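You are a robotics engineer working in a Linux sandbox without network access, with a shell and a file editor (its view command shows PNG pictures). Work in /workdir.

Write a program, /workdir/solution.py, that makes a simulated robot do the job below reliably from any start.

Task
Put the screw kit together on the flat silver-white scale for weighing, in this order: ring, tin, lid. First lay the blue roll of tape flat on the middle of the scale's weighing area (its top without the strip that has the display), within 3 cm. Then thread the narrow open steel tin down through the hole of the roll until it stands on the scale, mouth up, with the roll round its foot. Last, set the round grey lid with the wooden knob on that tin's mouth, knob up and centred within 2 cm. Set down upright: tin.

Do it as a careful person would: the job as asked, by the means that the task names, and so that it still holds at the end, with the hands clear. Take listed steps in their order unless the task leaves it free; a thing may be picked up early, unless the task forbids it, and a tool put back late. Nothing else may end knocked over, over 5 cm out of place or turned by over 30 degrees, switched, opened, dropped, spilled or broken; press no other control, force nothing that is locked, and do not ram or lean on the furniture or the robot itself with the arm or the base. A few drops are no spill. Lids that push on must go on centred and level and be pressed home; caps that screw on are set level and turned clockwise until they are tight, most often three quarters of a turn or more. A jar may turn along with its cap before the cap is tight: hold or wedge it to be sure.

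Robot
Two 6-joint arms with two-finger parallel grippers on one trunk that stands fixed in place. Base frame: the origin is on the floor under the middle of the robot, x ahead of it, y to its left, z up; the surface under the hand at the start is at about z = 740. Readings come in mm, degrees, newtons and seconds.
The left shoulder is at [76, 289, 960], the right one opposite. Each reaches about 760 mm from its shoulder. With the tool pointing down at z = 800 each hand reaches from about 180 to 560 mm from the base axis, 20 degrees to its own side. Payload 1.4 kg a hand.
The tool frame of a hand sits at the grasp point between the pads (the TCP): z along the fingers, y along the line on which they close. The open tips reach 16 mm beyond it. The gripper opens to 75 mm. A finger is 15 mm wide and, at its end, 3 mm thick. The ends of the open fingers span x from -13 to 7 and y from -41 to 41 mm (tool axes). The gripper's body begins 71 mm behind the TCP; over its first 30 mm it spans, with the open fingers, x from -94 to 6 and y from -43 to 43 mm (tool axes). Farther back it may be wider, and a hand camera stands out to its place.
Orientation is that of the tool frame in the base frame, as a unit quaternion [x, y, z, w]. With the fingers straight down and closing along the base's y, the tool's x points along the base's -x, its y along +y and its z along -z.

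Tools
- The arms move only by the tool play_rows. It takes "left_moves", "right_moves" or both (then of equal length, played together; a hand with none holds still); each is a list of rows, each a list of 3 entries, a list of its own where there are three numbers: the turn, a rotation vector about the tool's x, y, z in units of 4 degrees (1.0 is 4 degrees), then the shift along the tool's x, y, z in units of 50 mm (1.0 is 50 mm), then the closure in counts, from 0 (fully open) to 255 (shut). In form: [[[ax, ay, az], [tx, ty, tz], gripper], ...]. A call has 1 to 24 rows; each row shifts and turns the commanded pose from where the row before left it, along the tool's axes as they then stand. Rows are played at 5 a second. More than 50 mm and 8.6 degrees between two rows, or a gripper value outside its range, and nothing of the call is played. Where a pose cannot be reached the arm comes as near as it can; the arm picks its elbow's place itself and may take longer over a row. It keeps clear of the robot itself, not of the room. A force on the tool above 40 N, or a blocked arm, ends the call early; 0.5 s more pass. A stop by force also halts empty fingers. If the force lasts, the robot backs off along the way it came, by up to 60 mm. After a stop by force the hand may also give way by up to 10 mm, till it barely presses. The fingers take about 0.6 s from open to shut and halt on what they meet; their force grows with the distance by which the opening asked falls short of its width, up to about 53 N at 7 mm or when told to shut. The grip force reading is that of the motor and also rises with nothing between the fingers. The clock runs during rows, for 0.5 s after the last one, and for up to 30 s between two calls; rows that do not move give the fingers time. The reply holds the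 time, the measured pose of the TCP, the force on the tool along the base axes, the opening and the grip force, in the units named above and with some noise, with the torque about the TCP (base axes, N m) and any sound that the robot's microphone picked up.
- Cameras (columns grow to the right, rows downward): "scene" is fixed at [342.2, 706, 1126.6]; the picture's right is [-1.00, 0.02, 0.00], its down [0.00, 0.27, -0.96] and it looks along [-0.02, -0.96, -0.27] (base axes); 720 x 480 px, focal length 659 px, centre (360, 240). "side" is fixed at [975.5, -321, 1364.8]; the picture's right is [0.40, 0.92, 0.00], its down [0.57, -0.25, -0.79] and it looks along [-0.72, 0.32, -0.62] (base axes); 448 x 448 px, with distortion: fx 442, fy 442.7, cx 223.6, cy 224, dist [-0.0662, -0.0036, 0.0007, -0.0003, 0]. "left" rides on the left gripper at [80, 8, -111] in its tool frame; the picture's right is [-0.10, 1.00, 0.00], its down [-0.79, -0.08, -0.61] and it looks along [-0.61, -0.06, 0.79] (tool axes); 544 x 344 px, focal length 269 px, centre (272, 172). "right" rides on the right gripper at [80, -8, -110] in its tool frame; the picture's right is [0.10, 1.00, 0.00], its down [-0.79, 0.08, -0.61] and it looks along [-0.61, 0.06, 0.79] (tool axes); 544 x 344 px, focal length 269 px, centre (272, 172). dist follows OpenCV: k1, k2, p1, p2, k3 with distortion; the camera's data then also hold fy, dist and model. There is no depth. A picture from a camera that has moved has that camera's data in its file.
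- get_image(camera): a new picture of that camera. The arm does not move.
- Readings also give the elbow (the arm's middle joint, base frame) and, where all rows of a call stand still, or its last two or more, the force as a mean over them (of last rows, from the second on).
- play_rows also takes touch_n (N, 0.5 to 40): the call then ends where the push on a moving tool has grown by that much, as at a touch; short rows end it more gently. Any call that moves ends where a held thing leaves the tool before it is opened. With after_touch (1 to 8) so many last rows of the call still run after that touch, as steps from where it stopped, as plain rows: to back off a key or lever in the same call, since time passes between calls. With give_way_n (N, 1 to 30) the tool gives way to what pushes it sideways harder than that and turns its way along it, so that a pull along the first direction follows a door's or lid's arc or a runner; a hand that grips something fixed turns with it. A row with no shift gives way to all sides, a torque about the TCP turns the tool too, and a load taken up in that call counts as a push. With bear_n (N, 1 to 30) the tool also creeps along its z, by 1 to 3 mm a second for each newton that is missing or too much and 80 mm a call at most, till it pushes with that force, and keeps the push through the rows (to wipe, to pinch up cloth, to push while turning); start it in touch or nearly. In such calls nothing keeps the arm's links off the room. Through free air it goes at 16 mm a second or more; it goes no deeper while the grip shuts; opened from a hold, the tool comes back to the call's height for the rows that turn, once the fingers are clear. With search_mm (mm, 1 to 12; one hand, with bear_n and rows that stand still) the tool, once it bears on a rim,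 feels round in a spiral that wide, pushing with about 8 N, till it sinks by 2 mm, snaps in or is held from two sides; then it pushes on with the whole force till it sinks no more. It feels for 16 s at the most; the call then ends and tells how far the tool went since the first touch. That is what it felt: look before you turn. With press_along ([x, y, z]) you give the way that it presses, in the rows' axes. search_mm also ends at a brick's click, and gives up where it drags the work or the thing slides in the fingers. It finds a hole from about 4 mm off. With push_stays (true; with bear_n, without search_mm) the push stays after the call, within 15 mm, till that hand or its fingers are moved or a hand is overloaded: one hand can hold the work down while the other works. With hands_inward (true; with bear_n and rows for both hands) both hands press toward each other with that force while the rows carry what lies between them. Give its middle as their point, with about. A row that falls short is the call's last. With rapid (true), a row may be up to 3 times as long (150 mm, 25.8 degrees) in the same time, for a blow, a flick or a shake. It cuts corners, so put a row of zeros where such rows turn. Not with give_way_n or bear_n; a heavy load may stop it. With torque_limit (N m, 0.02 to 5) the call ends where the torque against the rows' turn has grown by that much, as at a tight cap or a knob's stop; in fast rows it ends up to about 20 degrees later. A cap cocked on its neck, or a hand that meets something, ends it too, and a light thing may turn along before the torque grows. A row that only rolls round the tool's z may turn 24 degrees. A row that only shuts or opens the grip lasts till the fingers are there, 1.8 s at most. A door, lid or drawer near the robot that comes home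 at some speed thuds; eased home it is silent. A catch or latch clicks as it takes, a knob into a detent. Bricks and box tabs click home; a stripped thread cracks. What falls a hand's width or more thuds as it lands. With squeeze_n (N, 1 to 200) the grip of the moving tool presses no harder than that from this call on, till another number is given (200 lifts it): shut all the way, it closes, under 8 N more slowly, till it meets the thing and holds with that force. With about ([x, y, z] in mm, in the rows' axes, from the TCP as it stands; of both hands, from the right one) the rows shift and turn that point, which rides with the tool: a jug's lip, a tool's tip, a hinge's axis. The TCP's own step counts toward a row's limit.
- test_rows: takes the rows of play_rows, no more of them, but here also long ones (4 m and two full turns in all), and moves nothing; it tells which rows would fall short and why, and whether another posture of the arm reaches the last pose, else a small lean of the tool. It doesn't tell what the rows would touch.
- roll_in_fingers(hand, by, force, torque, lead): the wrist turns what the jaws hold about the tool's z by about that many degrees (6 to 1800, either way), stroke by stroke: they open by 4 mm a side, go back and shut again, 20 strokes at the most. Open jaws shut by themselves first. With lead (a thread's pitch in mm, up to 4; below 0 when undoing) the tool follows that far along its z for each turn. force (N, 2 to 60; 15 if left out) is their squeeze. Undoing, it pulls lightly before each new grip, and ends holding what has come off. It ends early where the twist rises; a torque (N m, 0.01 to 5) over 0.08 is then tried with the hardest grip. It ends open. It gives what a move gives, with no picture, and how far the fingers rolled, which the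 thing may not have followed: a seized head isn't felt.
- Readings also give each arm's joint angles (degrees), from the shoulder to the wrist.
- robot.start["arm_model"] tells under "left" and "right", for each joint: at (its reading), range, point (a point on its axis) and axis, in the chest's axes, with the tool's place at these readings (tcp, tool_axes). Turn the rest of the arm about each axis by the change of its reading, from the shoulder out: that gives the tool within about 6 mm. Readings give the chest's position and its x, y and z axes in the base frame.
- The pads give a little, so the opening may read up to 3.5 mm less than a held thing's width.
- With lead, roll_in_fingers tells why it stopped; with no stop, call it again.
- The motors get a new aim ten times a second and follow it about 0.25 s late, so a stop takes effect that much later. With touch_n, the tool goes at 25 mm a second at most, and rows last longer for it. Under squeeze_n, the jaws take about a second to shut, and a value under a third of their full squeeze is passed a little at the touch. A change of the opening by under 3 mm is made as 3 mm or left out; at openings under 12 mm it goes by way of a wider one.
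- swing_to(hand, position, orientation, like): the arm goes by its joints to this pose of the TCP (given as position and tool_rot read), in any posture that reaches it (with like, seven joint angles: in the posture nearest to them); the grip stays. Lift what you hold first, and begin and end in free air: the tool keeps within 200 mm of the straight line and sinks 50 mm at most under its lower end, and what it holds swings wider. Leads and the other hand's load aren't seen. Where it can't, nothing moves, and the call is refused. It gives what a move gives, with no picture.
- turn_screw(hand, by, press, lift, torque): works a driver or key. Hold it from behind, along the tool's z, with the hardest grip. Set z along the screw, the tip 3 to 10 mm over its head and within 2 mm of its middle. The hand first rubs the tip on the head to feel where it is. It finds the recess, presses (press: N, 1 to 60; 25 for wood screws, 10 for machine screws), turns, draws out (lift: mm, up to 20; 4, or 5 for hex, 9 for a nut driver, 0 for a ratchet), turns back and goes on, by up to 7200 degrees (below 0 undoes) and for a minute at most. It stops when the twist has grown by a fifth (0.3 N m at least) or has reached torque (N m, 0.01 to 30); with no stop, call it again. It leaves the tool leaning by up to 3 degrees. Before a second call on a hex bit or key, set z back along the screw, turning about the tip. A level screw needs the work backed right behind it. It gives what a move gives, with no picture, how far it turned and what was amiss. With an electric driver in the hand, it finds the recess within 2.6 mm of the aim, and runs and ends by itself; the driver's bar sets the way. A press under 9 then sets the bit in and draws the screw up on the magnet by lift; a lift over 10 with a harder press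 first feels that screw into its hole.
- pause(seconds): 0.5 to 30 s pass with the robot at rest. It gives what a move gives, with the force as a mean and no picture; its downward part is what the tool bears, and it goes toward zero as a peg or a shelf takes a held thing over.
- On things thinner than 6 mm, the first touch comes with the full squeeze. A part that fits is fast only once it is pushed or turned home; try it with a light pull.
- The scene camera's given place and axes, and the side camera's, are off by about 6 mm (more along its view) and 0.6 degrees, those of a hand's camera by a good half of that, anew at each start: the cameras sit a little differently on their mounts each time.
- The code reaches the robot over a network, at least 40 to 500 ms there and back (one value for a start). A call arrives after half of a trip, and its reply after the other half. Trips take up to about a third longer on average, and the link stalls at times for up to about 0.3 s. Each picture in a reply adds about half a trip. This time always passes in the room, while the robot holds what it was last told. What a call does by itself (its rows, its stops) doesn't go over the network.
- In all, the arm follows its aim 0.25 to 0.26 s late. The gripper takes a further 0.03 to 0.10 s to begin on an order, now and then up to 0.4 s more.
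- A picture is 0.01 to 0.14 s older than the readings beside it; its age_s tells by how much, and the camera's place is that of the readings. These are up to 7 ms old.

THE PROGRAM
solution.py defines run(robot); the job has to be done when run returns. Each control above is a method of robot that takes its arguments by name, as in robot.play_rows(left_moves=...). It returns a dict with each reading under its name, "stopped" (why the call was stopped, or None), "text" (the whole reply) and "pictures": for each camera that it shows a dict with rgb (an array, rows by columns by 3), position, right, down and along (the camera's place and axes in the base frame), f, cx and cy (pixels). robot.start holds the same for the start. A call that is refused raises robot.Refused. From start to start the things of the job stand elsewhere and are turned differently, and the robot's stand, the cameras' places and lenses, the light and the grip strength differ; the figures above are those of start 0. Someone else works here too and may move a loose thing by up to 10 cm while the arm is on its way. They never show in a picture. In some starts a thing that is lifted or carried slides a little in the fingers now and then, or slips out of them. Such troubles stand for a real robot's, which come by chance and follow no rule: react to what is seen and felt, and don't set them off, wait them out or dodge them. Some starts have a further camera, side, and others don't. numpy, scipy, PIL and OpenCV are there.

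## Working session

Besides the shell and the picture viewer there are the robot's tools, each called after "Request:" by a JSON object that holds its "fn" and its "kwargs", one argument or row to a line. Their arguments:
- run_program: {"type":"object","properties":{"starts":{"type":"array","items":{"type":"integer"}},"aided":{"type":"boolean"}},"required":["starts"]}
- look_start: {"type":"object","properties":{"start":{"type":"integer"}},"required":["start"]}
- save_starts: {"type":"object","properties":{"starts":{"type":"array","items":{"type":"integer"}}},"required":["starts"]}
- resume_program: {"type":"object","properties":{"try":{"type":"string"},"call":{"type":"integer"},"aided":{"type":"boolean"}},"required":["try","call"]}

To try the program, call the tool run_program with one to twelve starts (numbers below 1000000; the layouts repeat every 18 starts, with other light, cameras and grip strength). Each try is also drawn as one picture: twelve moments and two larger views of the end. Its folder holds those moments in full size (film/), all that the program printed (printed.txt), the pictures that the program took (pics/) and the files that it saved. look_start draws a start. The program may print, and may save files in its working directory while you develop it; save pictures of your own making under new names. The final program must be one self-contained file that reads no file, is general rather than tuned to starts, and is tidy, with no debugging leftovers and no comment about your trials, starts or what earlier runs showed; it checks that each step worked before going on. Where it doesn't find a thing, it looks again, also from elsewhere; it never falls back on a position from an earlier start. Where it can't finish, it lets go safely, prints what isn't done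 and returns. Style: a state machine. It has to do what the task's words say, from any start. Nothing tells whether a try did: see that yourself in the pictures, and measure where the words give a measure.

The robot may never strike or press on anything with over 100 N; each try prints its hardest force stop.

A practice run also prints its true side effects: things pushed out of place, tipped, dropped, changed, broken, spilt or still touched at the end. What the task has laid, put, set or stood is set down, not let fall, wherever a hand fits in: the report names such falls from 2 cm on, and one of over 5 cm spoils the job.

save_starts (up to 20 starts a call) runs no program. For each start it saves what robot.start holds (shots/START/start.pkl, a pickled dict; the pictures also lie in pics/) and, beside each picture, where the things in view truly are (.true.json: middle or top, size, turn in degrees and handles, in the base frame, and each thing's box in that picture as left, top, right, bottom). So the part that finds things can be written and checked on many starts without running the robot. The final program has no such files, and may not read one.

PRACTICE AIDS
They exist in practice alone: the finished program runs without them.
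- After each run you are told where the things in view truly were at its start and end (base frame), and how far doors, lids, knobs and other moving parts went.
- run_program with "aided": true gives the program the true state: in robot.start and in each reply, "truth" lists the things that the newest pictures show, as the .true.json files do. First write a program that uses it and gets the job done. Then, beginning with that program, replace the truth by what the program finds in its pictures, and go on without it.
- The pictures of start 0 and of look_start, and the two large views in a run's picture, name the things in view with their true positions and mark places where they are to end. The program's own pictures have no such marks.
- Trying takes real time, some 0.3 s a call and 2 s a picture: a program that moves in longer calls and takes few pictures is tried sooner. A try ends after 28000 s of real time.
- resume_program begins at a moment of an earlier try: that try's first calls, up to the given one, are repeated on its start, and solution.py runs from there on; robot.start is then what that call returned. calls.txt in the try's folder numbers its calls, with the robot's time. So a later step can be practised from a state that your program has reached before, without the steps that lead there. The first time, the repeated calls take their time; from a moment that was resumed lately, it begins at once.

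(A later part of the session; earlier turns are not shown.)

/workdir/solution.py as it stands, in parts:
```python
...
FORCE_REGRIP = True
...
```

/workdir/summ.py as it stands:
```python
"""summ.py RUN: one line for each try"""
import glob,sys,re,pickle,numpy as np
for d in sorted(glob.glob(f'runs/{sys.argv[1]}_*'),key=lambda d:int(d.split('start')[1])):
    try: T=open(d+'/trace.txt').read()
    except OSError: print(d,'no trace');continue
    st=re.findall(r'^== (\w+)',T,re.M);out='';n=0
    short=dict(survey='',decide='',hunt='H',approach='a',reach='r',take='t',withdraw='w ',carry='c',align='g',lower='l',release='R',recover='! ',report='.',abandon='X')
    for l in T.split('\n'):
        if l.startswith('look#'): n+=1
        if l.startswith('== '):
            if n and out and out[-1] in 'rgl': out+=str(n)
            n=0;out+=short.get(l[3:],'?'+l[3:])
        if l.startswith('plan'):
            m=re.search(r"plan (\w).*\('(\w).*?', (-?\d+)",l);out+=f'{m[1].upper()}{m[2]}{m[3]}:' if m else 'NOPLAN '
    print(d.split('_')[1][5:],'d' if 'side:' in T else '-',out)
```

Request:
{"fn": "run_program", "kwargs": {
  "starts": [63,70,66],
  "aided": true
}}

```text
start 63: the program ran to its end; ended at 360 s after 365 calls; force stops 0; side effects: none; picture: runs/013_start63/film.png
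truly, at the start (base frame, mm): masking tape middle [408.0, 37.0, 752.0], turned 69.0 degrees; bench scale pan top [698.0, 20.0, 758.0], turned -90.0 degrees; screw tin middle [419.0, 209.0, 785.0], turned -58.0 degrees; lid middle [430.0, -150.0, 762.0], turned -90.0 degrees; bench scale tare button middle [594.0, -35.0, 759.0], slid to -0.0 (shut 0.0, open 2.0); bench scale middle [680.0, 20.0, 749.0], turned -90.0 degrees
truly, at the end (base frame, mm): masking tape middle [686.0, 25.0, 770.0], turned 49.0 degrees; bench scale pan top [698.0, 20.0, 758.0], turned -90.0 degrees; screw tin middle [688.0, 22.0, 803.0], turned -121.0 degrees; lid middle [687.0, 24.0, 855.0], turned -63.0 degrees; bench scale tare button middle [594.0, -35.0, 759.0], slid to -0.0 (shut 0.0, open 2.0); short beech rail middle [759.0, 321.0, 749.0], turned 0.0 degrees; short beech rail middle [770.0, 403.0, 749.0], turned -1.0 degrees; short beech rail middle [768.0, 239.0, 749.0], turned -2.0 degrees; blue crate middle [815.0, -360.0, 825.0], turned 0.0 degrees; short beech rail middle [777.0, 485.0, 749.0], turned 1.0 degrees; bench scale middle [680.0, 20.0, 749.0], turned -90.0 degrees
truly, parts that move: bench scale tare button slides from 0 (shut) to 2 (open) mm: -0 at the start, -0 to -0 on the way, -0 at the end
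Done: roll, tin and lid are on the scale.

start 70: the program ran to its end; ended at 567 s after 386 calls; force stops 0; side effects: none; picture: runs/013_start70/film.png
truly, at the start (base frame, mm): masking tape middle [432.0, 31.0, 752.0], turned 117.0 degrees; bench scale pan top [698.0, 20.0, 758.0], turned -90.0 degrees; screw tin middle [451.0, 212.0, 785.0], turned -51.0 degrees; lid middle [430.0, -150.0, 762.0], turned -90.0 degrees; bench scale tare button middle [594.0, -35.0, 759.0], slid to -0.0 (shut 0.0, open 2.0); bench scale middle [680.0, 20.0, 749.0], turned -90.0 degrees
truly, at the end (base frame, mm): masking tape middle [686.0, 26.0, 770.0], turned 160.0 degrees; bench scale pan top [698.0, 20.0, 758.0], turned -90.0 degrees; screw tin middle [685.0, 27.0, 803.0], turned -25.0 degrees; lid middle [685.0, 29.0, 855.0], turned -62.0 degrees; bench scale tare button middle [594.0, -35.0, 759.0], slid to -0.0 (shut 0.0, open 2.0); short beech rail middle [759.0, 321.0, 749.0], turned 0.0 degrees; short beech rail middle [770.0, 403.0, 749.0], turned -1.0 degrees; blue crate middle [815.0, -360.0, 825.0], turned 0.0 degrees; short beech rail middle [768.0, 239.0, 749.0], turned -2.0 degrees; short beech rail middle [777.0, 485.0, 749.0], turned 1.0 degrees; bench scale middle [680.0, 20.0, 749.0], turned -90.0 degrees
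truly, parts that move: bench scale tare button slides from 0 (shut) to 2 (open) mm: -0 at the start, -0 to -0 on the way, -0 at the end
Done: roll, tin and lid are on the scale.

start 66: the program ran to its end; ended at 343 s after 387 calls; force stops 0; side effects: none; picture: runs/013_start66/film.png
truly, at the start (base frame, mm): masking tape middle [330.0, -38.0, 752.0], turned -5.0 degrees; bench scale pan top [598.0, -30.0, 758.0], turned -90.0 degrees; screw tin middle [280.0, 186.0, 785.0], turned 38.0 degrees; lid middle [330.0, -200.0, 762.0], turned -90.0 degrees; bench scale tare button middle [494.0, -85.0, 759.0], slid to -0.0 (shut 0.0, open 2.0); bench scale middle [580.0, -30.0, 749.0], turned -90.0 degrees; short beech rail middle [668.0, 189.0, 749.0], turned -2.0 degrees
truly, at the end (base frame, mm): masking tape middle [597.0, -29.0, 770.0], turned -19.0 degrees; bench scale pan top [598.0, -30.0, 758.0], turned -90.0 degrees; screw tin middle [598.0, -28.0, 803.0], turned -20.0 degrees; lid middle [599.0, -26.0, 855.0], turned -58.0 degrees; short beech rail middle [659.0, 271.0, 749.0], turned 0.0 degrees; short beech rail middle [670.0, 353.0, 749.0], turned -1.0 degrees; bench scale tare button middle [494.0, -85.0, 759.0], slid to -0.0 (shut 0.0, open 2.0); blue crate middle [715.0, -410.0, 825.0], turned 0.0 degrees; short beech rail middle [668.0, 189.0, 749.0], turned -2.0 degrees; short beech rail middle [677.0, 435.0, 749.0], turned 1.0 degrees; bench scale middle [580.0, -30.0, 749.0], turned -90.0 degrees
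truly, parts that move: bench scale tare button slides from 0 (shut) to 2 (open) mm: -0 at the start, -0 to -0 on the way, -0 at the end
Done: roll, tin and lid are on the scale.
```

```bash
cd /workdir && python3 summ.py 013; for s in 63 70 66; do grep -h "^reach\|^plan" runs/013_start$s/trace.txt | sed 's/np.float64//; s/reach //' | tr '\n' ';' | cut -c1-900; echo; done
```

```text
63 d Rl49:ar2tcccg1l1Rw Rl49:ar2tcg1l1Rw Tl61:ar2tcccg3l1Rw Tl61:ar2tcg3l2Rw Ll58:ar4tcccg2l1Rw Ll58:ar2tcg1l1Rw .
66 d Rr43:ar2tcccg1l1Rw Rr43:aw Rr40:ar2tcg1l1Rw Tr43:ar3tcccg1l1Rw Tr43:ar3tcg3l2Rw Ll49:ar2tcccg2l1Rw Ll49:ar4tcg1l2Rw .
70 d Rl49:ar2tcccg1l1Rw Rl49:ar2tcg1l1Rw Tl58:ar3tcccg1l1Rw Tl55:ar3tcg6cg1l2Rw Ll55:ar2tcccg1l1Rw Ll55:ar3tcg1l2Rw .
plan roll of tape [691.7  28.1 758. ] ('left', 49, -1, -36, (1.19));13/37 12/37;11/36 11/35;11/36 11/35;247/44 248/44;plan roll of tape [691.6  28.1 758. ] ('left', 49, -1, -37, (1.16));14/39 14/38;10/35 10/34;11/35 10/35;plan tin [692.9  27.4 758. ] ('left', 61, 0, 16, (0.4));33/50 31/52;38/51 36/55;38/51 36/55;351/18 352/18;plan tin [692.7  27.6 758. ] ('left', 61, 0, 16, (0.34));36/51 34/53;32/50 29/51;33/50 30/51;36/51 33/53;35/51 33/53;plan lid [694.3  25.5 833.5] ('left', 58, 0, -50, (0.42));29/50 24/47;28/49 23/46;28/49 23/46;139/58 139/59;plan lid [694.4  25.1 833.5] ('left', 58, 0, -50, (0.5));38/56 34/53;26/48 21/45;30/51 25/48;

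plan roll of tape [682.9  25.2 758. ] ('left', 49, 1, -36, (0.89));24/47 24/47;24/47 23/46;24/47 23/46;241/46 241/46;plan roll of tape [682.5  25.3 758. ] ('left', 49, 1, -36, (0.76));28/48 27/49;26/48 26/48;26/48 25/48;plan tin [682.6  25.6 758. ] ('left', 58, 0, -33, (0.2));45/54 42/58;41/53 38/56;41/53 38/56;324/25 323/25;plan tin [682.4  25.5 758. ] ('left', 55, 0, -33, (0.2));40/53 37/55;35/53 32/52;36/53 32/53;34/52 30/51;36/53 32/53;31/52 27/49;37/53 33/53;37/53 33/53;37/53 33/53;41/54 38/56;39/53 36/55;plan lid [681.6  26.6 833.5] ('left', 55, 0, -51, (0.18));48/62 43/59;39/57 33/53;39/57 33/53;143/59 143/60;plan lid [681.4  26.5 833.5] ('left', 55, 0, -51, (0.14));38/56 33/53;34/54 29/50;36/55 30/51;

plan roll of tape [606.4 -28.  758. ] ('right', 43, -1, 44, 0.4);59/58 58/60;59/58 58/60;59/58 58/60;287/34 286/34;plan roll of tape [606.1 -27.9 758. ] ('right', 43, -1, 44, 0.4);plan roll of tape [606.1 -27.9 758. ] ('right', 40, -1, 34, 0.4);50/57 49/58;48/57 47/58;49/57 47/58;plan tin [604.8 -28.  758. ] ('right', 43, 0, 75, 0.01);61/64 55/65;63/64 56/66;63/64 56/66;132/75 131/77;plan tin [604.9 -27.9 758. ] ('right', 43, 0, 75, 0.01);62/64 56/65;65/64 58/67;59/63 53/64;56/62 50/63;57/62 51/63;plan lid [606.2 -26.9 833.5] ('left', 49, 0, -61, (0.02));47/61 41/57;52/64 45/60;52/64 45/60;129/70 129/72;plan lid [606.7 -26.2 833.5] ('left', 49, 0, -61, 0.02);51/63 44/59;52/64 46/60;54/65 47/61;
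```

```bash
cd /workdir && python3 final.py | cut -c1-200; python3 -m py_compile solution.py; cp solution.py final_v2.py; grep -c "FORCE_REGRIP\|_Recorder" solution.py; python3 -c "print([ (s,s%18) for s in [18000,36002,54004,72006,90008,108010,126012,144014,162016,180009,198003,216007]])"
```

```text
unused in outline {'eye'}
unused in outline {'eye'}
once only: ['__mul__']
long lines: []
leftovers: ['                things[shape] = min(found, key=lambda m: np.trace(m.thing.cov[:3, :3])).thing.copy()', '                print(f"While in \'{state.__name__}\', {halt}.")', '        print("
1587 lines
0
[(18000, 0), (36002, 2), (54004, 4), (72006, 6), (90008, 8), (108010, 10), (126012, 12), (144014, 14), (162016, 16), (180009, 9), (198003, 3), (216007, 7)]
```

Request:
{"fn": "run_program", "kwargs": {
  "starts": [18000,36002,54004,72006,90008,108010,126012,144014,162016,180009,198003,216007],
  "aided": false
}}

```text
start 18000: the program ran to its end; ended at 226 s after 169 calls; force stops 0; side effects: none; picture: runs/014_start18000/film.png
truly, at the start (base frame, mm): masking tape middle [308.0, -64.0, 752.0], turned -75.0 degrees; bench scale pan top [598.0, -30.0, 758.0], turned -90.0 degrees; screw tin middle [343.0, 77.0, 785.0], turned 77.0 degrees; lid middle [330.0, -200.0, 762.0], turned -90.0 degrees; bench scale tare button middle [494.0, -85.0, 759.0], slid to -0.0 (shut 0.0, open 2.0); bench scale middle [580.0, -30.0, 749.0], turned -90.0 degrees; short beech rail middle [668.0, 189.0, 749.0], turned -2.0 degrees; short beech rail middle [659.0, 271.0, 749.0], turned 0.0 degrees
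truly, at the end (base frame, mm): masking tape middle [600.0, -30.0, 770.0], turned -92.0 degrees; bench scale pan top [598.0, -30.0, 758.0], turned -90.0 degrees; screw tin middle [602.0, -29.0, 803.0], turned 51.0 degrees; lid middle [605.0, -28.0, 855.0], turned -58.0 degrees; short beech rail middle [659.0, 271.0, 749.0], turned 0.0 degrees; short beech rail middle [670.0, 353.0, 749.0], turned -1.0 degrees; bench scale tare button middle [494.0, -85.0, 759.0], slid to -0.0 (shut 0.0, open 2.0); short beech rail middle [668.0, 189.0, 749.0], turned -2.0 degrees; blue crate middle [715.0, -410.0, 825.0], turned 0.0 degrees; short beech rail middle [677.0, 435.0, 749.0], turned 1.0 degrees; bench scale middle [580.0, -30.0, 749.0], turned -90.0 degrees
truly, parts that move: bench scale tare button slides from 0 (shut) to 2 (open) mm: -0 at the start, -0 to -0 on the way, -0 at the end
Done: roll, tin and lid are on the scale.

start 36002: the program ran to its end; ended at 172 s after 164 calls; force stops 0; side effects: none; picture: runs/014_start36002/film.png
truly, at the start (base frame, mm): masking tape middle [306.0, -7.0, 752.0], turned -162.0 degrees; bench scale pan top [598.0, 20.0, 758.0], turned -90.0 degrees; screw tin middle [377.0, 270.0, 785.0], turned -139.0 degrees; lid middle [330.0, -150.0, 762.0], turned -90.0 degrees; bench scale tare button middle [494.0, -35.0, 759.0], slid to -0.0 (shut 0.0, open 2.0); bench scale middle [580.0, 20.0, 749.0], turned -90.0 degrees; short beech rail middle [668.0, 239.0, 749.0], turned -2.0 degrees; short beech rail middle [659.0, 321.0, 749.0], turned 0.0 degrees; short beech rail middle [670.0, 403.0, 749.0], turned -1.0 degrees
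truly, at the end (base frame, mm): masking tape middle [598.0, 20.0, 770.0], turned -135.0 degrees; bench scale pan top [598.0, 20.0, 758.0], turned -90.0 degrees; screw tin middle [600.0, 18.0, 803.0], turned -179.0 degrees; lid middle [601.0, 20.0, 855.0], turned -58.0 degrees; short beech rail middle [659.0, 321.0, 749.0], turned 0.0 degrees; bench scale tare button middle [494.0, -35.0, 759.0], slid to -0.0 (shut 0.0, open 2.0); short beech rail middle [670.0, 403.0, 749.0], turned -1.0 degrees; blue crate middle [715.0, -360.0, 825.0], turned 0.0 degrees; short beech rail middle [668.0, 239.0, 749.0], turned -2.0 degrees; short beech rail middle [677.0, 485.0, 749.0], turned 1.0 degrees; bench scale middle [580.0, 20.0, 749.0], turned -90.0 degrees
truly, parts that move: bench scale tare button slides from 0 (shut) to 2 (open) mm: -0 at the start, -0 to -0 on the way, -0 at the end
Done: roll, tin and lid are on the scale.

start 54004: the program ran to its end; ended at 183 s after 177 calls; force stops 0; side effects: none; picture: runs/014_start54004/film.png
truly, at the start (base frame, mm): masking tape middle [379.0, 6.0, 752.0], turned 110.0 degrees; bench scale pan top [648.0, 20.0, 758.0], turned -90.0 degrees; screw tin middle [325.0, 136.0, 785.0], turned -15.0 degrees; lid middle [380.0, -150.0, 762.0], turned -90.0 degrees; bench scale tare button middle [544.0, -35.0, 759.0], slid to -0.0 (shut 0.0, open 2.0); bench scale middle [630.0, 20.0, 749.0], turned -90.0 degrees
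truly, at the end (base frame, mm): masking tape middle [652.0, 17.0, 770.0], turned 109.0 degrees; screw tin middle [654.0, 17.0, 803.0], turned -47.0 degrees; lid middle [655.0, 19.0, 855.0], turned -60.0 degrees; short beech rail middle [709.0, 321.0, 749.0], turned 0.0 degrees; bench scale tare button middle [544.0, -35.0, 759.0], slid to -0.0 (shut 0.0, open 2.0); short beech rail middle [720.0, 403.0, 749.0], turned -1.0 degrees; blue crate middle [765.0, -360.0, 825.0], turned 0.0 degrees; short beech rail middle [718.0, 239.0, 749.0], turned -2.0 degrees; short beech rail middle [727.0, 485.0, 749.0], turned 1.0 degrees; bench scale middle [630.0, 20.0, 749.0], turned -90.0 degrees
truly, parts that move: bench scale tare button slides from 0 (shut) to 2 (open) mm: -0 at the start, -0 to -0 on the way, -0 at the end
Done: roll, tin and lid are on the scale.

start 72006: the program ran to its end; ended at 217 s after 217 calls; force stops 0; side effects: none; picture: runs/014_start72006/film.png
truly, at the start (base frame, mm): masking tape middle [356.0, -84.0, 752.0], turned -90.0 degrees; bench scale pan top [648.0, -30.0, 758.0], turned -90.0 degrees; screw tin middle [365.0, 234.0, 785.0], turned 7.0 degrees; lid middle [380.0, -200.0, 762.0], turned -90.0 degrees; bench scale tare button middle [544.0, -85.0, 759.0], slid to -0.0 (shut 0.0, open 2.0); bench scale middle [630.0, -30.0, 749.0], turned -90.0 degrees; short beech rail middle [709.0, 271.0, 749.0], turned 0.0 degrees; short beech rail middle [718.0, 189.0, 749.0], turned -2.0 degrees
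truly, at the end (base frame, mm): masking tape middle [650.0, -30.0, 770.0], turned -126.0 degrees; bench scale pan top [648.0, -30.0, 758.0], turned -90.0 degrees; screw tin middle [651.0, -30.0, 803.0], turned -28.0 degrees; lid middle [652.0, -28.0, 855.0], turned -112.0 degrees; short beech rail middle [709.0, 271.0, 749.0], turned 0.0 degrees; short beech rail middle [720.0, 353.0, 749.0], turned -1.0 degrees; bench scale tare button middle [544.0, -85.0, 759.0], slid to -0.0 (shut 0.0, open 2.0); short beech rail middle [718.0, 189.0, 749.0], turned -2.0 degrees; blue crate middle [765.0, -410.0, 825.0], turned 0.0 degrees; short beech rail middle [727.0, 435.0, 749.0], turned 1.0 degrees; bench scale middle [630.0, -30.0, 749.0], turned -90.0 degrees; lane A step key middle [740.0, -655.0, 835.0], slid to -0.0 (shut 0.0, open 5.0)
truly, parts that move: bench scale tare button slides from 0 (shut) to 2 (open) mm: -0 at the start, -0 to -0 on the way, -0 at the end; lane A step key slides from 0 (shut) to 5 (open) mm: -0 at the start, -0 to -0 on the way, -0 at the end
Done: roll, tin and lid are on the scale.

start 90008: the program ran to its end; ended at 141 s after 163 calls; force stops 0; side effects: none; picture: runs/014_start90008/film.png
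truly, at the start (base frame, mm): masking tape middle [338.0, 18.0, 752.0], turned 53.0 degrees; bench scale pan top [598.0, 20.0, 758.0], turned -90.0 degrees; screw tin middle [439.0, 201.0, 785.0], turned -106.0 degrees; lid middle [330.0, -150.0, 762.0], turned -90.0 degrees; bench scale tare button middle [494.0, -35.0, 759.0], slid to -0.0 (shut 0.0, open 2.0); bench scale middle [580.0, 20.0, 749.0], turned -90.0 degrees; short beech rail middle [668.0, 239.0, 749.0], turned -2.0 degrees; short beech rail middle [659.0, 321.0, 749.0], turned 0.0 degrees; short beech rail middle [670.0, 403.0, 749.0], turned -1.0 degrees
truly, at the end (base frame, mm): masking tape middle [599.0, 20.0, 770.0], turned 71.0 degrees; screw tin middle [600.0, 19.0, 803.0], turned -119.0 degrees; lid middle [600.0, 20.0, 855.0], turned -58.0 degrees; short beech rail middle [659.0, 321.0, 749.0], turned 0.0 degrees; short beech rail middle [670.0, 403.0, 749.0], turned -1.0 degrees; bench scale tare button middle [494.0, -35.0, 759.0], slid to -0.0 (shut 0.0, open 2.0); short beech rail middle [668.0, 239.0, 749.0], turned -2.0 degrees; blue crate middle [715.0, -360.0, 825.0], turned 0.0 degrees; short beech rail middle [677.0, 485.0, 749.0], turned 1.0 degrees; bench scale middle [580.0, 20.0, 749.0], turned -90.0 degrees
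truly, parts that move: bench scale tare button slides from 0 (shut) to 2 (open) mm: -0 at the start, -0 to -0 on the way, -0 at the end
Done: roll, tin and lid are on the scale.

start 108010: the program ran to its end; ended at 253 s after 187 calls; force stops 0; side effects: none; picture: runs/014_start108010/film.png
truly, at the start (base frame, mm): masking tape middle [333.0, -5.0, 752.0], turned 21.0 degrees; bench scale pan top [648.0, 20.0, 758.0], turned -90.0 degrees; screw tin middle [402.0, 293.0, 785.0], turned -114.0 degrees; lid middle [380.0, -150.0, 762.0], turned -90.0 degrees; bench scale tare button middle [544.0, -35.0, 759.0], slid to -0.0 (shut 0.0, open 2.0); bench scale middle [630.0, 20.0, 749.0], turned -90.0 degrees; short beech rail middle [709.0, 321.0, 749.0], turned 0.0 degrees; short beech rail middle [718.0, 239.0, 749.0], turned -2.0 degrees; short beech rail middle [720.0, 403.0, 749.0], turned -1.0 degrees
truly, at the end (base frame, mm): masking tape middle [649.0, 21.0, 770.0], turned 28.0 degrees; bench scale pan top [648.0, 20.0, 758.0], turned -90.0 degrees; screw tin middle [651.0, 22.0, 803.0], turned -148.0 degrees; lid middle [651.0, 23.0, 855.0], turned -61.0 degrees; short beech rail middle [709.0, 321.0, 749.0], turned 0.0 degrees; bench scale tare button middle [544.0, -35.0, 759.0], slid to -0.0 (shut 0.0, open 2.0); short beech rail middle [720.0, 403.0, 749.0], turned -1.0 degrees; blue crate middle [765.0, -360.0, 825.0], turned 0.0 degrees; short beech rail middle [718.0, 239.0, 749.0], turned -2.0 degrees; short beech rail middle [727.0, 485.0, 749.0], turned 1.0 degrees; bench scale middle [630.0, 20.0, 749.0], turned -90.0 degrees
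truly, parts that move: bench scale tare button slides from 0 (shut) to 2 (open) mm: -0 at the start, -0 to -0 on the way, -0 at the end
Done: roll, tin and lid are on the scale.

start 126012: the program ran to its end; ended at 274 s after 198 calls; force stops 0; side effects: none; picture: runs/014_start126012/film.png
truly, at the start (base frame, mm): masking tape middle [330.0, -38.0, 752.0], turned -5.0 degrees; bench scale pan top [598.0, -30.0, 758.0], turned -90.0 degrees; screw tin middle [280.0, 186.0, 785.0], turned 38.0 degrees; lid middle [330.0, -200.0, 762.0], turned -90.0 degrees; bench scale tare button middle [494.0, -85.0, 759.0], slid to -0.0 (shut 0.0, open 2.0); bench scale middle [580.0, -30.0, 749.0], turned -90.0 degrees
truly, at the end (base frame, mm): masking tape middle [598.0, -30.0, 770.0], turned -24.0 degrees; bench scale pan top [598.0, -30.0, 758.0], turned -90.0 degrees; screw tin middle [599.0, -28.0, 803.0], turned -10.0 degrees; lid middle [601.0, -27.0, 855.0], turned -59.0 degrees; short beech rail middle [659.0, 271.0, 749.0], turned 0.0 degrees; bench scale tare button middle [494.0, -85.0, 759.0], slid to -0.0 (shut 0.0, open 2.0); short beech rail middle [670.0, 353.0, 749.0], turned -1.0 degrees; short beech rail middle [668.0, 189.0, 749.0], turned -2.0 degrees; blue crate middle [715.0, -410.0, 825.0], turned 0.0 degrees; short beech rail middle [677.0, 435.0, 749.0], turned 1.0 degrees; bench scale middle [580.0, -30.0, 749.0], turned -90.0 degrees
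truly, parts that move: bench scale tare button slides from 0 (shut) to 2 (open) mm: -0 at the start, -0 to -0 on the way, -0 at the end
Done: roll, tin and lid are on the scale.

start 144014: the program ran to its end; ended at 225 s after 186 calls; force stops 0; side effects: none; picture: runs/014_start144014/film.png
truly, at the start (base frame, mm): masking tape middle [397.0, -20.0, 752.0], turned 130.0 degrees; bench scale pan top [648.0, -30.0, 758.0], turned -90.0 degrees; screw tin middle [431.0, 120.0, 785.0], turned -97.0 degrees; lid middle [380.0, -200.0, 762.0], turned -90.0 degrees; bench scale tare button middle [544.0, -85.0, 759.0], slid to -0.0 (shut 0.0, open 2.0); bench scale middle [630.0, -30.0, 749.0], turned -90.0 degrees; short beech rail middle [718.0, 189.0, 749.0], turned -2.0 degrees; short beech rail middle [709.0, 271.0, 749.0], turned 0.0 degrees
truly, at the end (base frame, mm): masking tape middle [649.0, -30.0, 770.0], turned 136.0 degrees; bench scale pan top [648.0, -30.0, 758.0], turned -90.0 degrees; screw tin middle [651.0, -30.0, 803.0], turned -121.0 degrees; lid middle [653.0, -31.0, 855.0], turned -113.0 degrees; short beech rail middle [709.0, 271.0, 749.0], turned 0.0 degrees; bench scale tare button middle [544.0, -85.0, 759.0], slid to -0.0 (shut 0.0, open 2.0); short beech rail middle [720.0, 353.0, 749.0], turned -1.0 degrees; short beech rail middle [718.0, 189.0, 749.0], turned -2.0 degrees; blue crate middle [765.0, -410.0, 825.0], turned 0.0 degrees; short beech rail middle [727.0, 435.0, 749.0], turned 1.0 degrees; bench scale middle [630.0, -30.0, 749.0], turned -90.0 degrees
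truly, parts that move: bench scale tare button slides from 0 (shut) to 2 (open) mm: -0 at the start, -0 to -0 on the way, -0 at the end
Done: roll, tin and lid are on the scale.

start 162016: the program ran to its end; ended at 167 s after 165 calls; force stops 0; side effects: none; picture: runs/014_start162016/film.png
truly, at the start (base frame, mm): masking tape middle [432.0, 31.0, 752.0], turned 117.0 degrees; bench scale pan top [698.0, 20.0, 758.0], turned -90.0 degrees; screw tin middle [451.0, 212.0, 785.0], turned -51.0 degrees; lid middle [430.0, -150.0, 762.0], turned -90.0 degrees; bench scale tare button middle [594.0, -35.0, 759.0], slid to -0.0 (shut 0.0, open 2.0)
truly, at the end (base frame, mm): masking tape middle [686.0, 25.0, 770.0], turned 158.0 degrees; bench scale pan top [698.0, 20.0, 758.0], turned -90.0 degrees; screw tin middle [687.0, 24.0, 803.0], turned -42.0 degrees; lid middle [687.0, 25.0, 855.0], turned -63.0 degrees; bench scale tare button middle [594.0, -35.0, 759.0], slid to -0.0 (shut 0.0, open 2.0); short beech rail middle [759.0, 321.0, 749.0], turned 0.0 degrees; short beech rail middle [770.0, 403.0, 749.0], turned -1.0 degrees; blue crate middle [815.0, -360.0, 825.0], turned 0.0 degrees; short beech rail middle [768.0, 239.0, 749.0], turned -2.0 degrees; short beech rail middle [777.0, 485.0, 749.0], turned 1.0 degrees; bench scale middle [680.0, 20.0, 749.0], turned -90.0 degrees
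truly, parts that move: bench scale tare button slides from 0 (shut) to 2 (open) mm: -0 at the start, -0 to -0 on the way, -0 at the end
Done: roll, tin and lid are on the scale.

start 180009: the program ran to its end; ended at 260 s after 171 calls; force stops 0; side effects: none; picture: runs/014_start180009/film.png
truly, at the start (base frame, mm): masking tape middle [408.0, 37.0, 752.0], turned 69.0 degrees; bench scale pan top [698.0, 20.0, 758.0], turned -90.0 degrees; screw tin middle [419.0, 209.0, 785.0], turned -58.0 degrees; lid middle [430.0, -150.0, 762.0], turned -90.0 degrees; bench scale tare button middle [594.0, -35.0, 759.0], slid to -0.0 (shut 0.0, open 2.0)
truly, at the end (base frame, mm): masking tape middle [687.0, 25.0, 770.0], turned 61.0 degrees; bench scale pan top [698.0, 20.0, 758.0], turned -90.0 degrees; screw tin middle [688.0, 25.0, 803.0], turned -100.0 degrees; lid middle [689.0, 26.0, 855.0], turned -63.0 degrees; short beech rail middle [759.0, 321.0, 749.0], turned 0.0 degrees; bench scale tare button middle [594.0, -35.0, 759.0], slid to -0.0 (shut 0.0, open 2.0); short beech rail middle [770.0, 403.0, 749.0], turned -1.0 degrees; short beech rail middle [768.0, 239.0, 749.0], turned -2.0 degrees; blue crate middle [815.0, -360.0, 825.0], turned 0.0 degrees; short beech rail middle [777.0, 485.0, 749.0], turned 1.0 degrees
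truly, parts that move: bench scale tare button slides from 0 (shut) to 2 (open) mm: -0 at the start, -0 to -0 on the way, -0 at the end
Done: roll, tin and lid are on the scale.

start 198003: the program ran to its end; ended at 206 s after 207 calls; force stops 0; side effects: none; picture: runs/014_start198003/film.png
truly, at the start (base frame, mm): masking tape middle [427.0, -60.0, 752.0], turned -32.0 degrees; bench scale pan top [648.0, -30.0, 758.0], turned -90.0 degrees; screw tin middle [471.0, 120.0, 785.0], turned 69.0 degrees; lid middle [380.0, -200.0, 762.0], turned -90.0 degrees; bench scale tare button middle [544.0, -85.0, 759.0], slid to -0.0 (shut 0.0, open 2.0); bench scale middle [630.0, -30.0, 749.0], turned -90.0 degrees
truly, at the end (base frame, mm): masking tape middle [650.0, -30.0, 770.0], turned -30.0 degrees; screw tin middle [653.0, -30.0, 803.0], turned 48.0 degrees; lid middle [656.0, -30.0, 855.0], turned -112.0 degrees; short beech rail middle [709.0, 271.0, 749.0], turned 0.0 degrees; bench scale tare button middle [544.0, -85.0, 759.0], slid to -0.0 (shut 0.0, open 2.0); short beech rail middle [720.0, 353.0, 749.0], turned -1.0 degrees; short beech rail middle [718.0, 189.0, 749.0], turned -2.0 degrees; blue crate middle [765.0, -410.0, 825.0], turned 0.0 degrees; short beech rail middle [727.0, 435.0, 749.0], turned 1.0 degrees; bench scale middle [630.0, -30.0, 749.0], turned -90.0 degrees
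truly, parts that move: bench scale tare button slides from 0 (shut) to 2 (open) mm: -0 at the start, -0 to -0 on the way, -0 at the end
While in 'carry', the right arm stopped in row 5 (right hand): the held thing left the tool; the commanded pose is now the measured one.
Done: roll, tin and lid are on the scale.

start 216007: the program ran to its end; ended at 215 s after 219 calls; force stops 0; side effects: none; picture: runs/014_start216007/film.png
truly, at the start (base frame, mm): masking tape middle [341.0, 3.0, 752.0], turned 17.0 degrees; bench scale pan top [648.0, -30.0, 758.0], turned -90.0 degrees; screw tin middle [520.0, 159.0, 785.0], turned -2.0 degrees; lid middle [380.0, -200.0, 762.0], turned -90.0 degrees; bench scale tare button middle [544.0, -85.0, 759.0], slid to -0.0 (shut 0.0, open 2.0); bench scale middle [630.0, -30.0, 749.0], turned -90.0 degrees
truly, at the end (base frame, mm): masking tape middle [647.0, -31.0, 770.0], turned -16.0 degrees; bench scale pan top [648.0, -30.0, 758.0], turned -90.0 degrees; screw tin middle [647.0, -32.0, 803.0], turned -44.0 degrees; lid middle [648.0, -31.0, 855.0], turned -62.0 degrees; short beech rail middle [709.0, 271.0, 749.0], turned 0.0 degrees; short beech rail middle [720.0, 353.0, 749.0], turned -1.0 degrees; bench scale tare button middle [544.0, -85.0, 759.0], slid to -0.0 (shut 0.0, open 2.0); short beech rail middle [718.0, 189.0, 749.0], turned -2.0 degrees; blue crate middle [765.0, -410.0, 825.0], turned 0.0 degrees; short beech rail middle [727.0, 435.0, 749.0], turned 1.0 degrees; bench scale middle [630.0, -30.0, 749.0], turned -90.0 degrees
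truly, parts that move: bench scale tare button slides from 0 (shut) to 2 (open) mm: -0 at the start, -0 to -0 on the way, -0 at the end
While in 'carry', the right arm stopped in row 11 (right hand): the held thing left the tool; the commanded pose is now the measured one.
Done: roll, tin and lid are on the scale.
```

```bash
cd /workdir && cmp solution.py final_v2.py && python3 - <<'E'
import cv2,numpy as np
a=[cv2.imread(f'runs/014_start{s}/film.png')[:600] for s in (198003,216007)]
cv2.imwrite('v/a.png',np.vstack(a))
E
```

```text
(no output)
```

View /workdir/v/a.png

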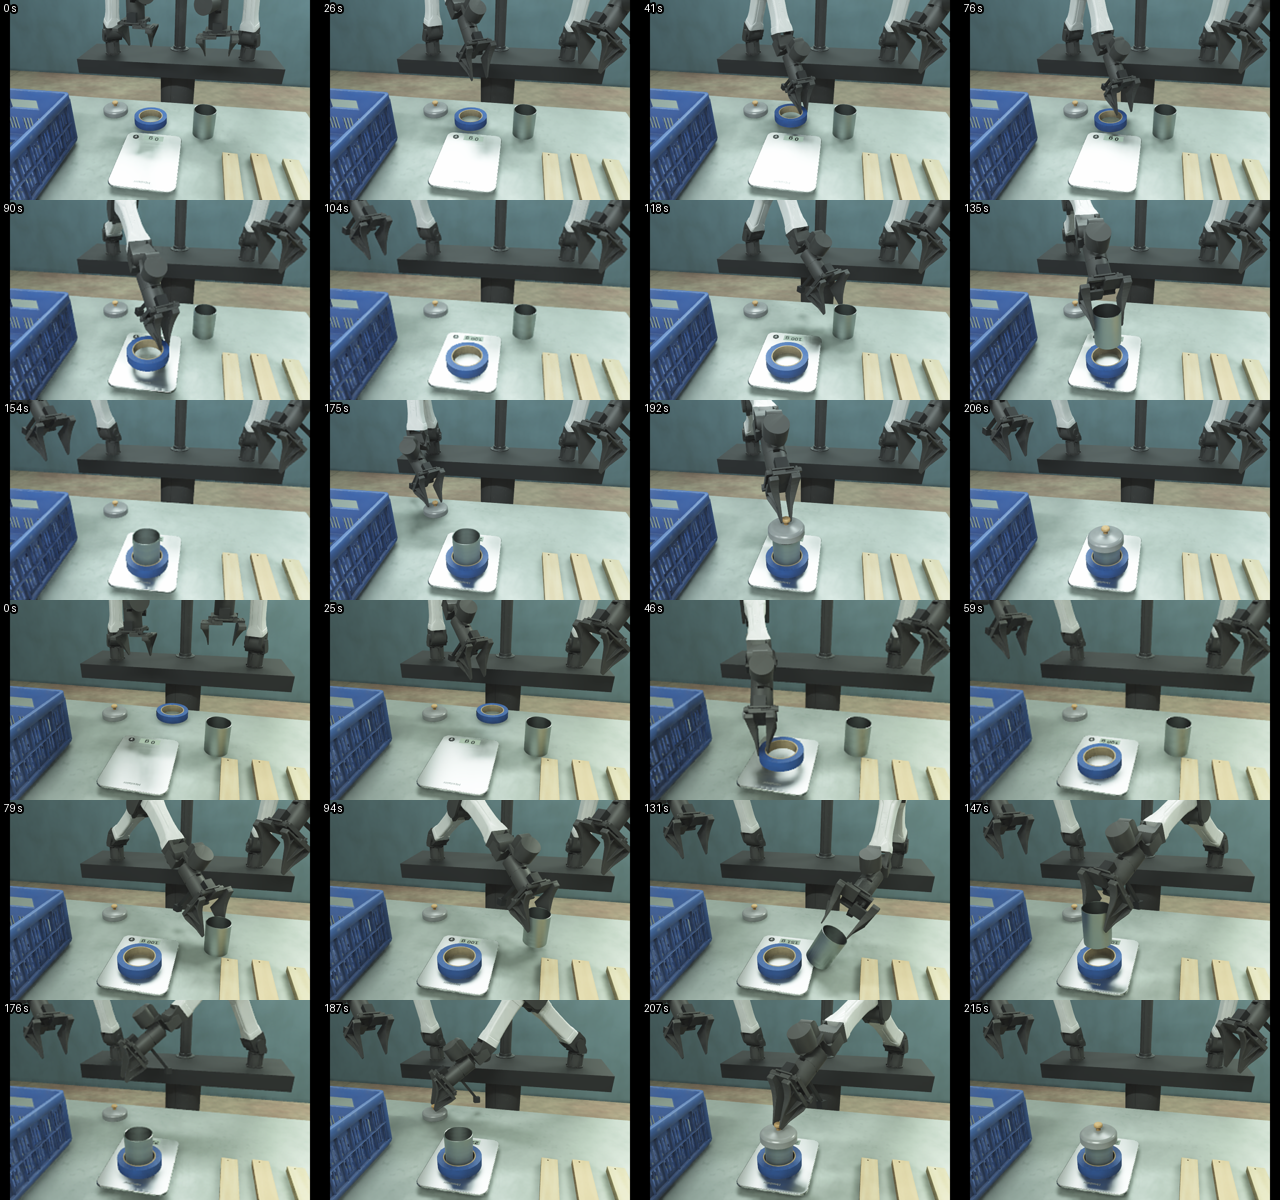

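Request:
{"fn": "run_program", "kwargs": {
  "starts": [234001,252005,270011,288013,306015,324017],
  "aided": false
}}

```text
start 234001: the program ran to its end; ended at 149 s after 169 calls; force stops 0; side effects: none; picture: runs/015_start234001/film.png
truly, at the start (base frame, mm): masking tape middle [366.0, 121.0, 752.0], turned -179.0 degrees; bench scale pan top [598.0, 70.0, 758.0], turned -90.0 degrees; screw tin middle [439.0, 315.0, 785.0], turned -136.0 degrees; lid middle [330.0, -100.0, 762.0], turned -90.0 degrees; bench scale tare button middle [494.0, 15.0, 759.0], slid to -0.0 (shut 0.0, open 2.0); bench scale middle [580.0, 70.0, 749.0], turned -90.0 degrees; short beech rail middle [668.0, 289.0, 749.0], turned -2.0 degrees; short beech rail middle [659.0, 371.0, 749.0], turned 0.0 degrees
truly, at the end (base frame, mm): masking tape middle [599.0, 70.0, 770.0], turned -170.0 degrees; screw tin middle [600.0, 71.0, 803.0], turned -161.0 degrees; lid middle [604.0, 72.0, 855.0], turned -57.0 degrees; short beech rail middle [659.0, 371.0, 749.0], turned 0.0 degrees; bench scale tare button middle [494.0, 15.0, 759.0], slid to -0.0 (shut 0.0, open 2.0); short beech rail middle [670.0, 453.0, 749.0], turned -1.0 degrees; blue crate middle [715.0, -310.0, 825.0], turned 0.0 degrees; short beech rail middle [668.0, 289.0, 749.0], turned -2.0 degrees; short beech rail middle [677.0, 535.0, 749.0], turned 1.0 degrees; bench scale middle [580.0, 70.0, 749.0], turned -90.0 degrees
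truly, parts that move: bench scale tare button slides from 0 (shut) to 2 (open) mm: -0 at the start, -0 to -0 on the way, -0 at the end
Done: roll, tin and lid are on the scale.

start 252005: the program ran to its end; ended at 172 s after 189 calls; force stops 0; side effects: none; picture: runs/015_start252005/film.png
truly, at the start (base frame, mm): masking tape middle [368.0, -7.0, 752.0], turned -161.0 degrees; bench scale pan top [598.0, 20.0, 758.0], turned -90.0 degrees; screw tin middle [307.0, 203.0, 785.0], turned -107.0 degrees; lid middle [330.0, -150.0, 762.0], turned -90.0 degrees; bench scale tare button middle [494.0, -35.0, 759.0], slid to -0.0 (shut 0.0, open 2.0); bench scale middle [580.0, 20.0, 749.0], turned -90.0 degrees
truly, at the end (base frame, mm): masking tape middle [600.0, 19.0, 770.0], turned -150.0 degrees; bench scale pan top [598.0, 20.0, 758.0], turned -90.0 degrees; screw tin middle [601.0, 19.0, 803.0], turned -140.0 degrees; lid middle [600.0, 23.0, 855.0], turned -58.0 degrees; short beech rail middle [659.0, 321.0, 749.0], turned 0.0 degrees; short beech rail middle [670.0, 403.0, 749.0], turned -1.0 degrees; bench scale tare button middle [494.0, -35.0, 759.0], slid to -0.0 (shut 0.0, open 2.0); short beech rail middle [668.0, 239.0, 749.0], turned -2.0 degrees; blue crate middle [715.0, -360.0, 825.0], turned 0.0 degrees; short beech rail middle [677.0, 485.0, 749.0], turned 1.0 degrees; bench scale middle [580.0, 20.0, 749.0], turned -90.0 degrees
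truly, parts that move: bench scale tare button slides from 0 (shut) to 2 (open) mm: -0 at the start, -0 to -0 on the way, -0 at the end
Done: roll, tin and lid are on the scale.

start 270011: the program ran to its end; ended at 212 s after 185 calls; force stops 0; side effects: none; picture: runs/015_start270011/film.png
truly, at the start (base frame, mm): masking tape middle [398.0, 0.0, 752.0], turned -36.0 degrees; bench scale pan top [648.0, 20.0, 758.0], turned -90.0 degrees; screw tin middle [398.0, 304.0, 785.0], turned -110.0 degrees; lid middle [380.0, -150.0, 762.0], turned -90.0 degrees; bench scale tare button middle [544.0, -35.0, 759.0], slid to -0.0 (shut 0.0, open 2.0); bench scale middle [630.0, 20.0, 749.0], turned -90.0 degrees
truly, at the end (base frame, mm): masking tape middle [651.0, 18.0, 770.0], turned -39.0 degrees; bench scale pan top [648.0, 20.0, 758.0], turned -90.0 degrees; screw tin middle [653.0, 16.0, 803.0], turned -106.0 degrees; lid middle [655.0, 18.0, 855.0], turned -61.0 degrees; short beech rail middle [709.0, 321.0, 749.0], turned 0.0 degrees; bench scale tare button middle [544.0, -35.0, 759.0], slid to -0.0 (shut 0.0, open 2.0); short beech rail middle [720.0, 403.0, 749.0], turned -1.0 degrees; short beech rail middle [718.0, 239.0, 749.0], turned -2.0 degrees; blue crate middle [765.0, -360.0, 825.0], turned 0.0 degrees; short beech rail middle [727.0, 485.0, 749.0], turned 1.0 degrees; bench scale middle [630.0, 20.0, 749.0], turned -90.0 degrees
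truly, parts that move: bench scale tare button slides from 0 (shut) to 2 (open) mm: -0 at the start, -0 to -0 on the way, -0 at the end; lane A step key slides from 0 (shut) to 5 (open) mm: -0 at the start, -0 to -0 on the way, -0 at the end
Done: roll, tin and lid are on the scale.

start 288013: the program ran to its end; ended at 294 s after 250 calls; force stops 0; side effects: none; picture: runs/015_start288013/film.png
truly, at the start (base frame, mm): masking tape middle [340.0, 61.0, 752.0], turned 35.0 degrees; bench scale pan top [648.0, 70.0, 758.0], turned -90.0 degrees; screw tin middle [420.0, 345.0, 785.0], turned -97.0 degrees; lid middle [380.0, -100.0, 762.0], turned -90.0 degrees; bench scale tare button middle [544.0, 15.0, 759.0], slid to -0.0 (shut 0.0, open 2.0); bench scale middle [630.0, 70.0, 749.0], turned -90.0 degrees; short beech rail middle [718.0, 289.0, 749.0], turned -2.0 degrees; short beech rail middle [709.0, 371.0, 749.0], turned 0.0 degrees
truly, at the end (base frame, mm): masking tape middle [649.0, 69.0, 770.0], turned 61.0 degrees; screw tin middle [651.0, 68.0, 803.0], turned -108.0 degrees; lid middle [651.0, 70.0, 855.0], turned -60.0 degrees; short beech rail middle [709.0, 371.0, 749.0], turned 0.0 degrees; short beech rail middle [720.0, 453.0, 749.0], turned -1.0 degrees; bench scale tare button middle [544.0, 15.0, 759.0], slid to -0.0 (shut 0.0, open 2.0); short beech rail middle [718.0, 289.0, 749.0], turned -2.0 degrees; blue crate middle [765.0, -310.0, 825.0], turned 0.0 degrees; short beech rail middle [727.0, 535.0, 749.0], turned 1.0 degrees; bench scale middle [630.0, 70.0, 749.0], turned -90.0 degrees
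truly, parts that move: bench scale tare button slides from 0 (shut) to 2 (open) mm: -0 at the start, -0 to -0 on the way, -0 at the end
While in 'carry', the left arm stopped in row 8 (left hand): the held thing left the tool; the commanded pose is now the measured one.
Done: roll, tin and lid are on the scale.

start 306015: the program ran to its end; ended at 169 s after 179 calls; force stops 0; side effects: none; picture: runs/015_start306015/film.png
truly, at the start (base frame, mm): masking tape middle [342.0, 107.0, 752.0], turned 177.0 degrees; bench scale pan top [598.0, 20.0, 758.0], turned -90.0 degrees; screw tin middle [475.0, 180.0, 785.0], turned 8.0 degrees; lid middle [330.0, -150.0, 762.0], turned -90.0 degrees; bench scale tare button middle [494.0, -35.0, 759.0], slid to -0.0 (shut 0.0, open 2.0); bench scale middle [580.0, 20.0, 749.0], turned -90.0 degrees
truly, at the end (base frame, mm): masking tape middle [598.0, 20.0, 770.0], turned 157.0 degrees; bench scale pan top [598.0, 20.0, 758.0], turned -90.0 degrees; screw tin middle [599.0, 18.0, 803.0], turned -3.0 degrees; lid middle [599.0, 19.0, 855.0], turned -59.0 degrees; short beech rail middle [659.0, 321.0, 749.0], turned 0.0 degrees; bench scale tare button middle [494.0, -35.0, 759.0], slid to -0.0 (shut 0.0, open 2.0); short beech rail middle [670.0, 403.0, 749.0], turned -1.0 degrees; short beech rail middle [668.0, 239.0, 749.0], turned -2.0 degrees; blue crate middle [715.0, -360.0, 825.0], turned 0.0 degrees; short beech rail middle [677.0, 485.0, 749.0], turned 1.0 degrees; bench scale middle [580.0, 20.0, 749.0], turned -90.0 degrees
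truly, parts that move: bench scale tare button slides from 0 (shut) to 2 (open) mm: -0 at the start, -0 to -0 on the way, -0 at the end
Done: roll, tin and lid are on the scale.

start 324017: the program ran to its end; ended at 259 s after 208 calls; force stops 0; side effects: none; picture: runs/015_start324017/film.png
truly, at the start (base frame, mm): masking tape middle [331.0, 0.0, 752.0], turned 124.0 degrees; bench scale pan top [598.0, -30.0, 758.0], turned -90.0 degrees; screw tin middle [407.0, 205.0, 785.0], turned 35.0 degrees; lid middle [330.0, -200.0, 762.0], turned -90.0 degrees; bench scale tare button middle [494.0, -85.0, 759.0], slid to -0.0 (shut 0.0, open 2.0); bench scale middle [580.0, -30.0, 749.0], turned -90.0 degrees
truly, at the end (base frame, mm): masking tape middle [599.0, -30.0, 770.0], turned 103.0 degrees; bench scale pan top [598.0, -30.0, 758.0], turned -90.0 degrees; screw tin middle [600.0, -31.0, 803.0], turned 19.0 degrees; lid middle [601.0, -28.0, 855.0], turned -58.0 degrees; short beech rail middle [659.0, 271.0, 749.0], turned 0.0 degrees; short beech rail middle [670.0, 353.0, 749.0], turned -1.0 degrees; bench scale tare button middle [494.0, -85.0, 759.0], slid to -0.0 (shut 0.0, open 2.0); short beech rail middle [668.0, 189.0, 749.0], turned -2.0 degrees; blue crate middle [715.0, -410.0, 825.0], turned 0.0 degrees; short beech rail middle [677.0, 435.0, 749.0], turned 1.0 degrees; bench scale middle [580.0, -30.0, 749.0], turned -90.0 degrees
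truly, parts that move: bench scale tare button slides from 0 (shut) to 2 (open) mm: -0 at the start, -0 to -0 on the way, -0 at the end; lane A step key slides from 0 (shut) to 5 (open) mm: -0 at the start, -0 to -0 on the way, -0 at the end
While in 'carry', the right arm stopped in row 7 (right hand): the held thing left the tool; the commanded pose is now the measured one.
Done: roll, tin and lid are on the scale.
```

```bash
cd /workdir && cmp solution.py final_v2.py && echo same && python3 - <<'E'
import cv2,numpy as np
a=[cv2.imread(f'runs/015_start{s}/film.png')[:600] for s in (288013,324017)]
cv2.imwrite('v/a.png',np.vstack(a))
E
head -16 solution.py; tail -12 solution.py
```

```text
same
"""Puts the screw kit together on the scale: the roll of tape, the tin down through it, the lid on the tin.

The outlines of the things are fitted to the pictures of all cameras at once, which also tells where the
cameras and the hands truly are. A state machine then takes one thing at a time, checks each step in new
pictures, and goes back to the first step that does not hold if a thing was moved or has slipped.
"""
import contextlib

import cv2
import numpy as np
from scipy.linalg import block_diag
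from scipy.spatial.transform import Rotation

TABLE_Z = 740.0
UP = np.array([0.0, 0.0, 1.0])

                with contextlib.suppress(Halted):
                    move()
            world.let_go()
        return self.report

    def report(self):
        missing = [STEPS[shape] for shape in ORDER if not (self.is_done(shape) and self.is_seen(shape))]
        print("Not done: " + "; ".join(missing) + "." if missing else "Done: roll, tin and lid are on the scale.")


def run(robot):
    Job(robot).run()
```

View /workdir/v/a.png

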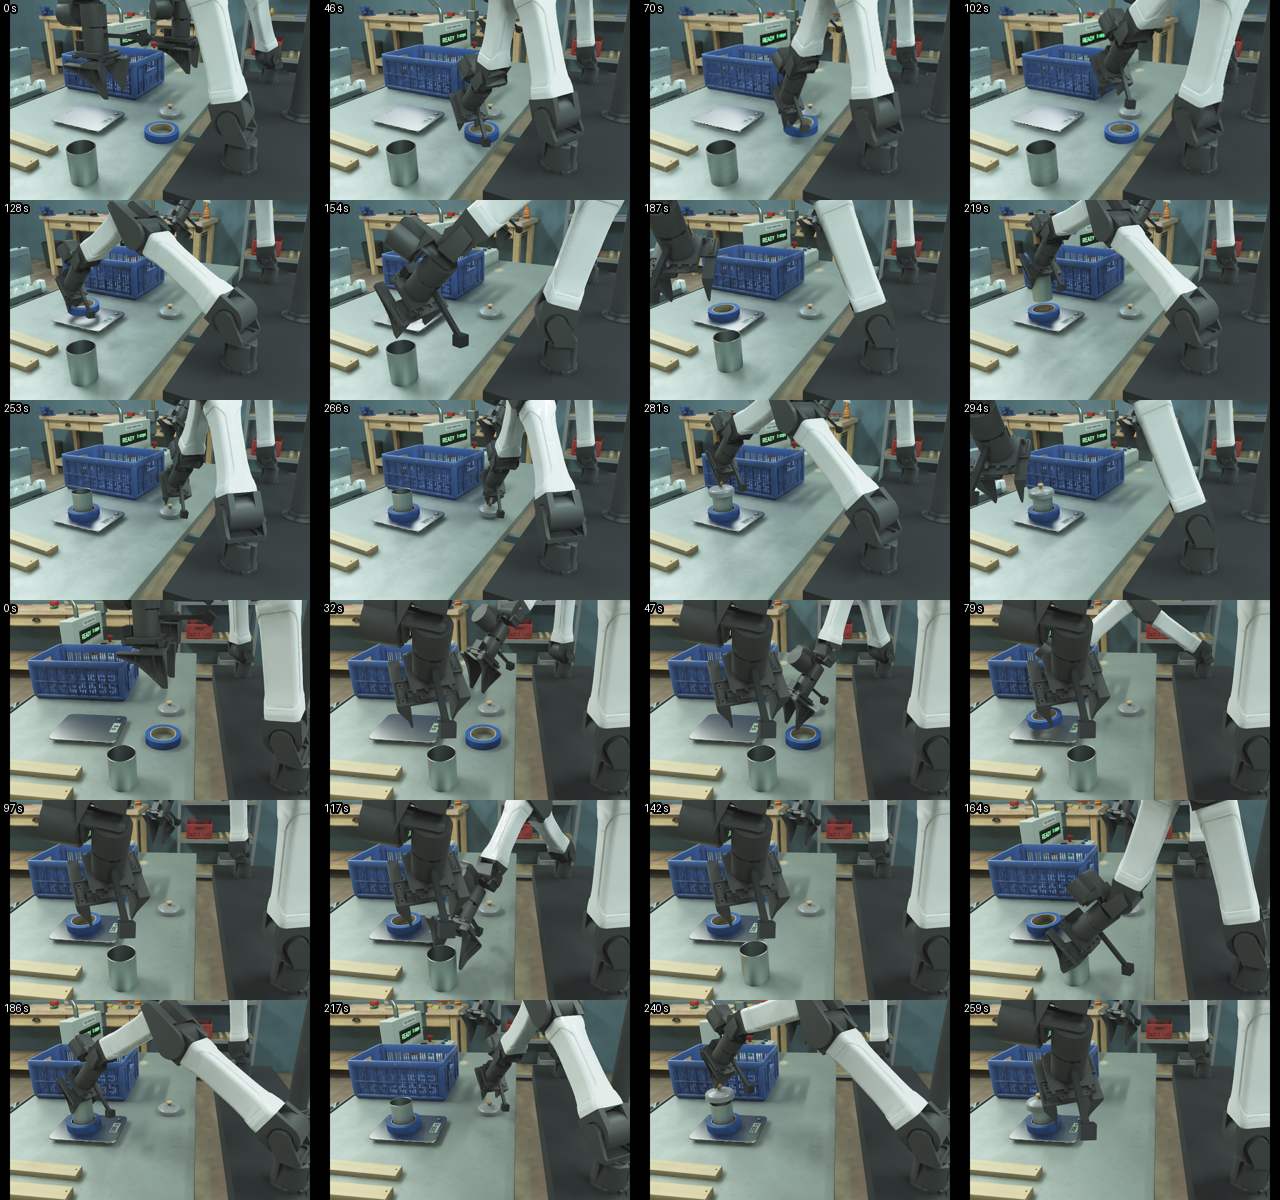

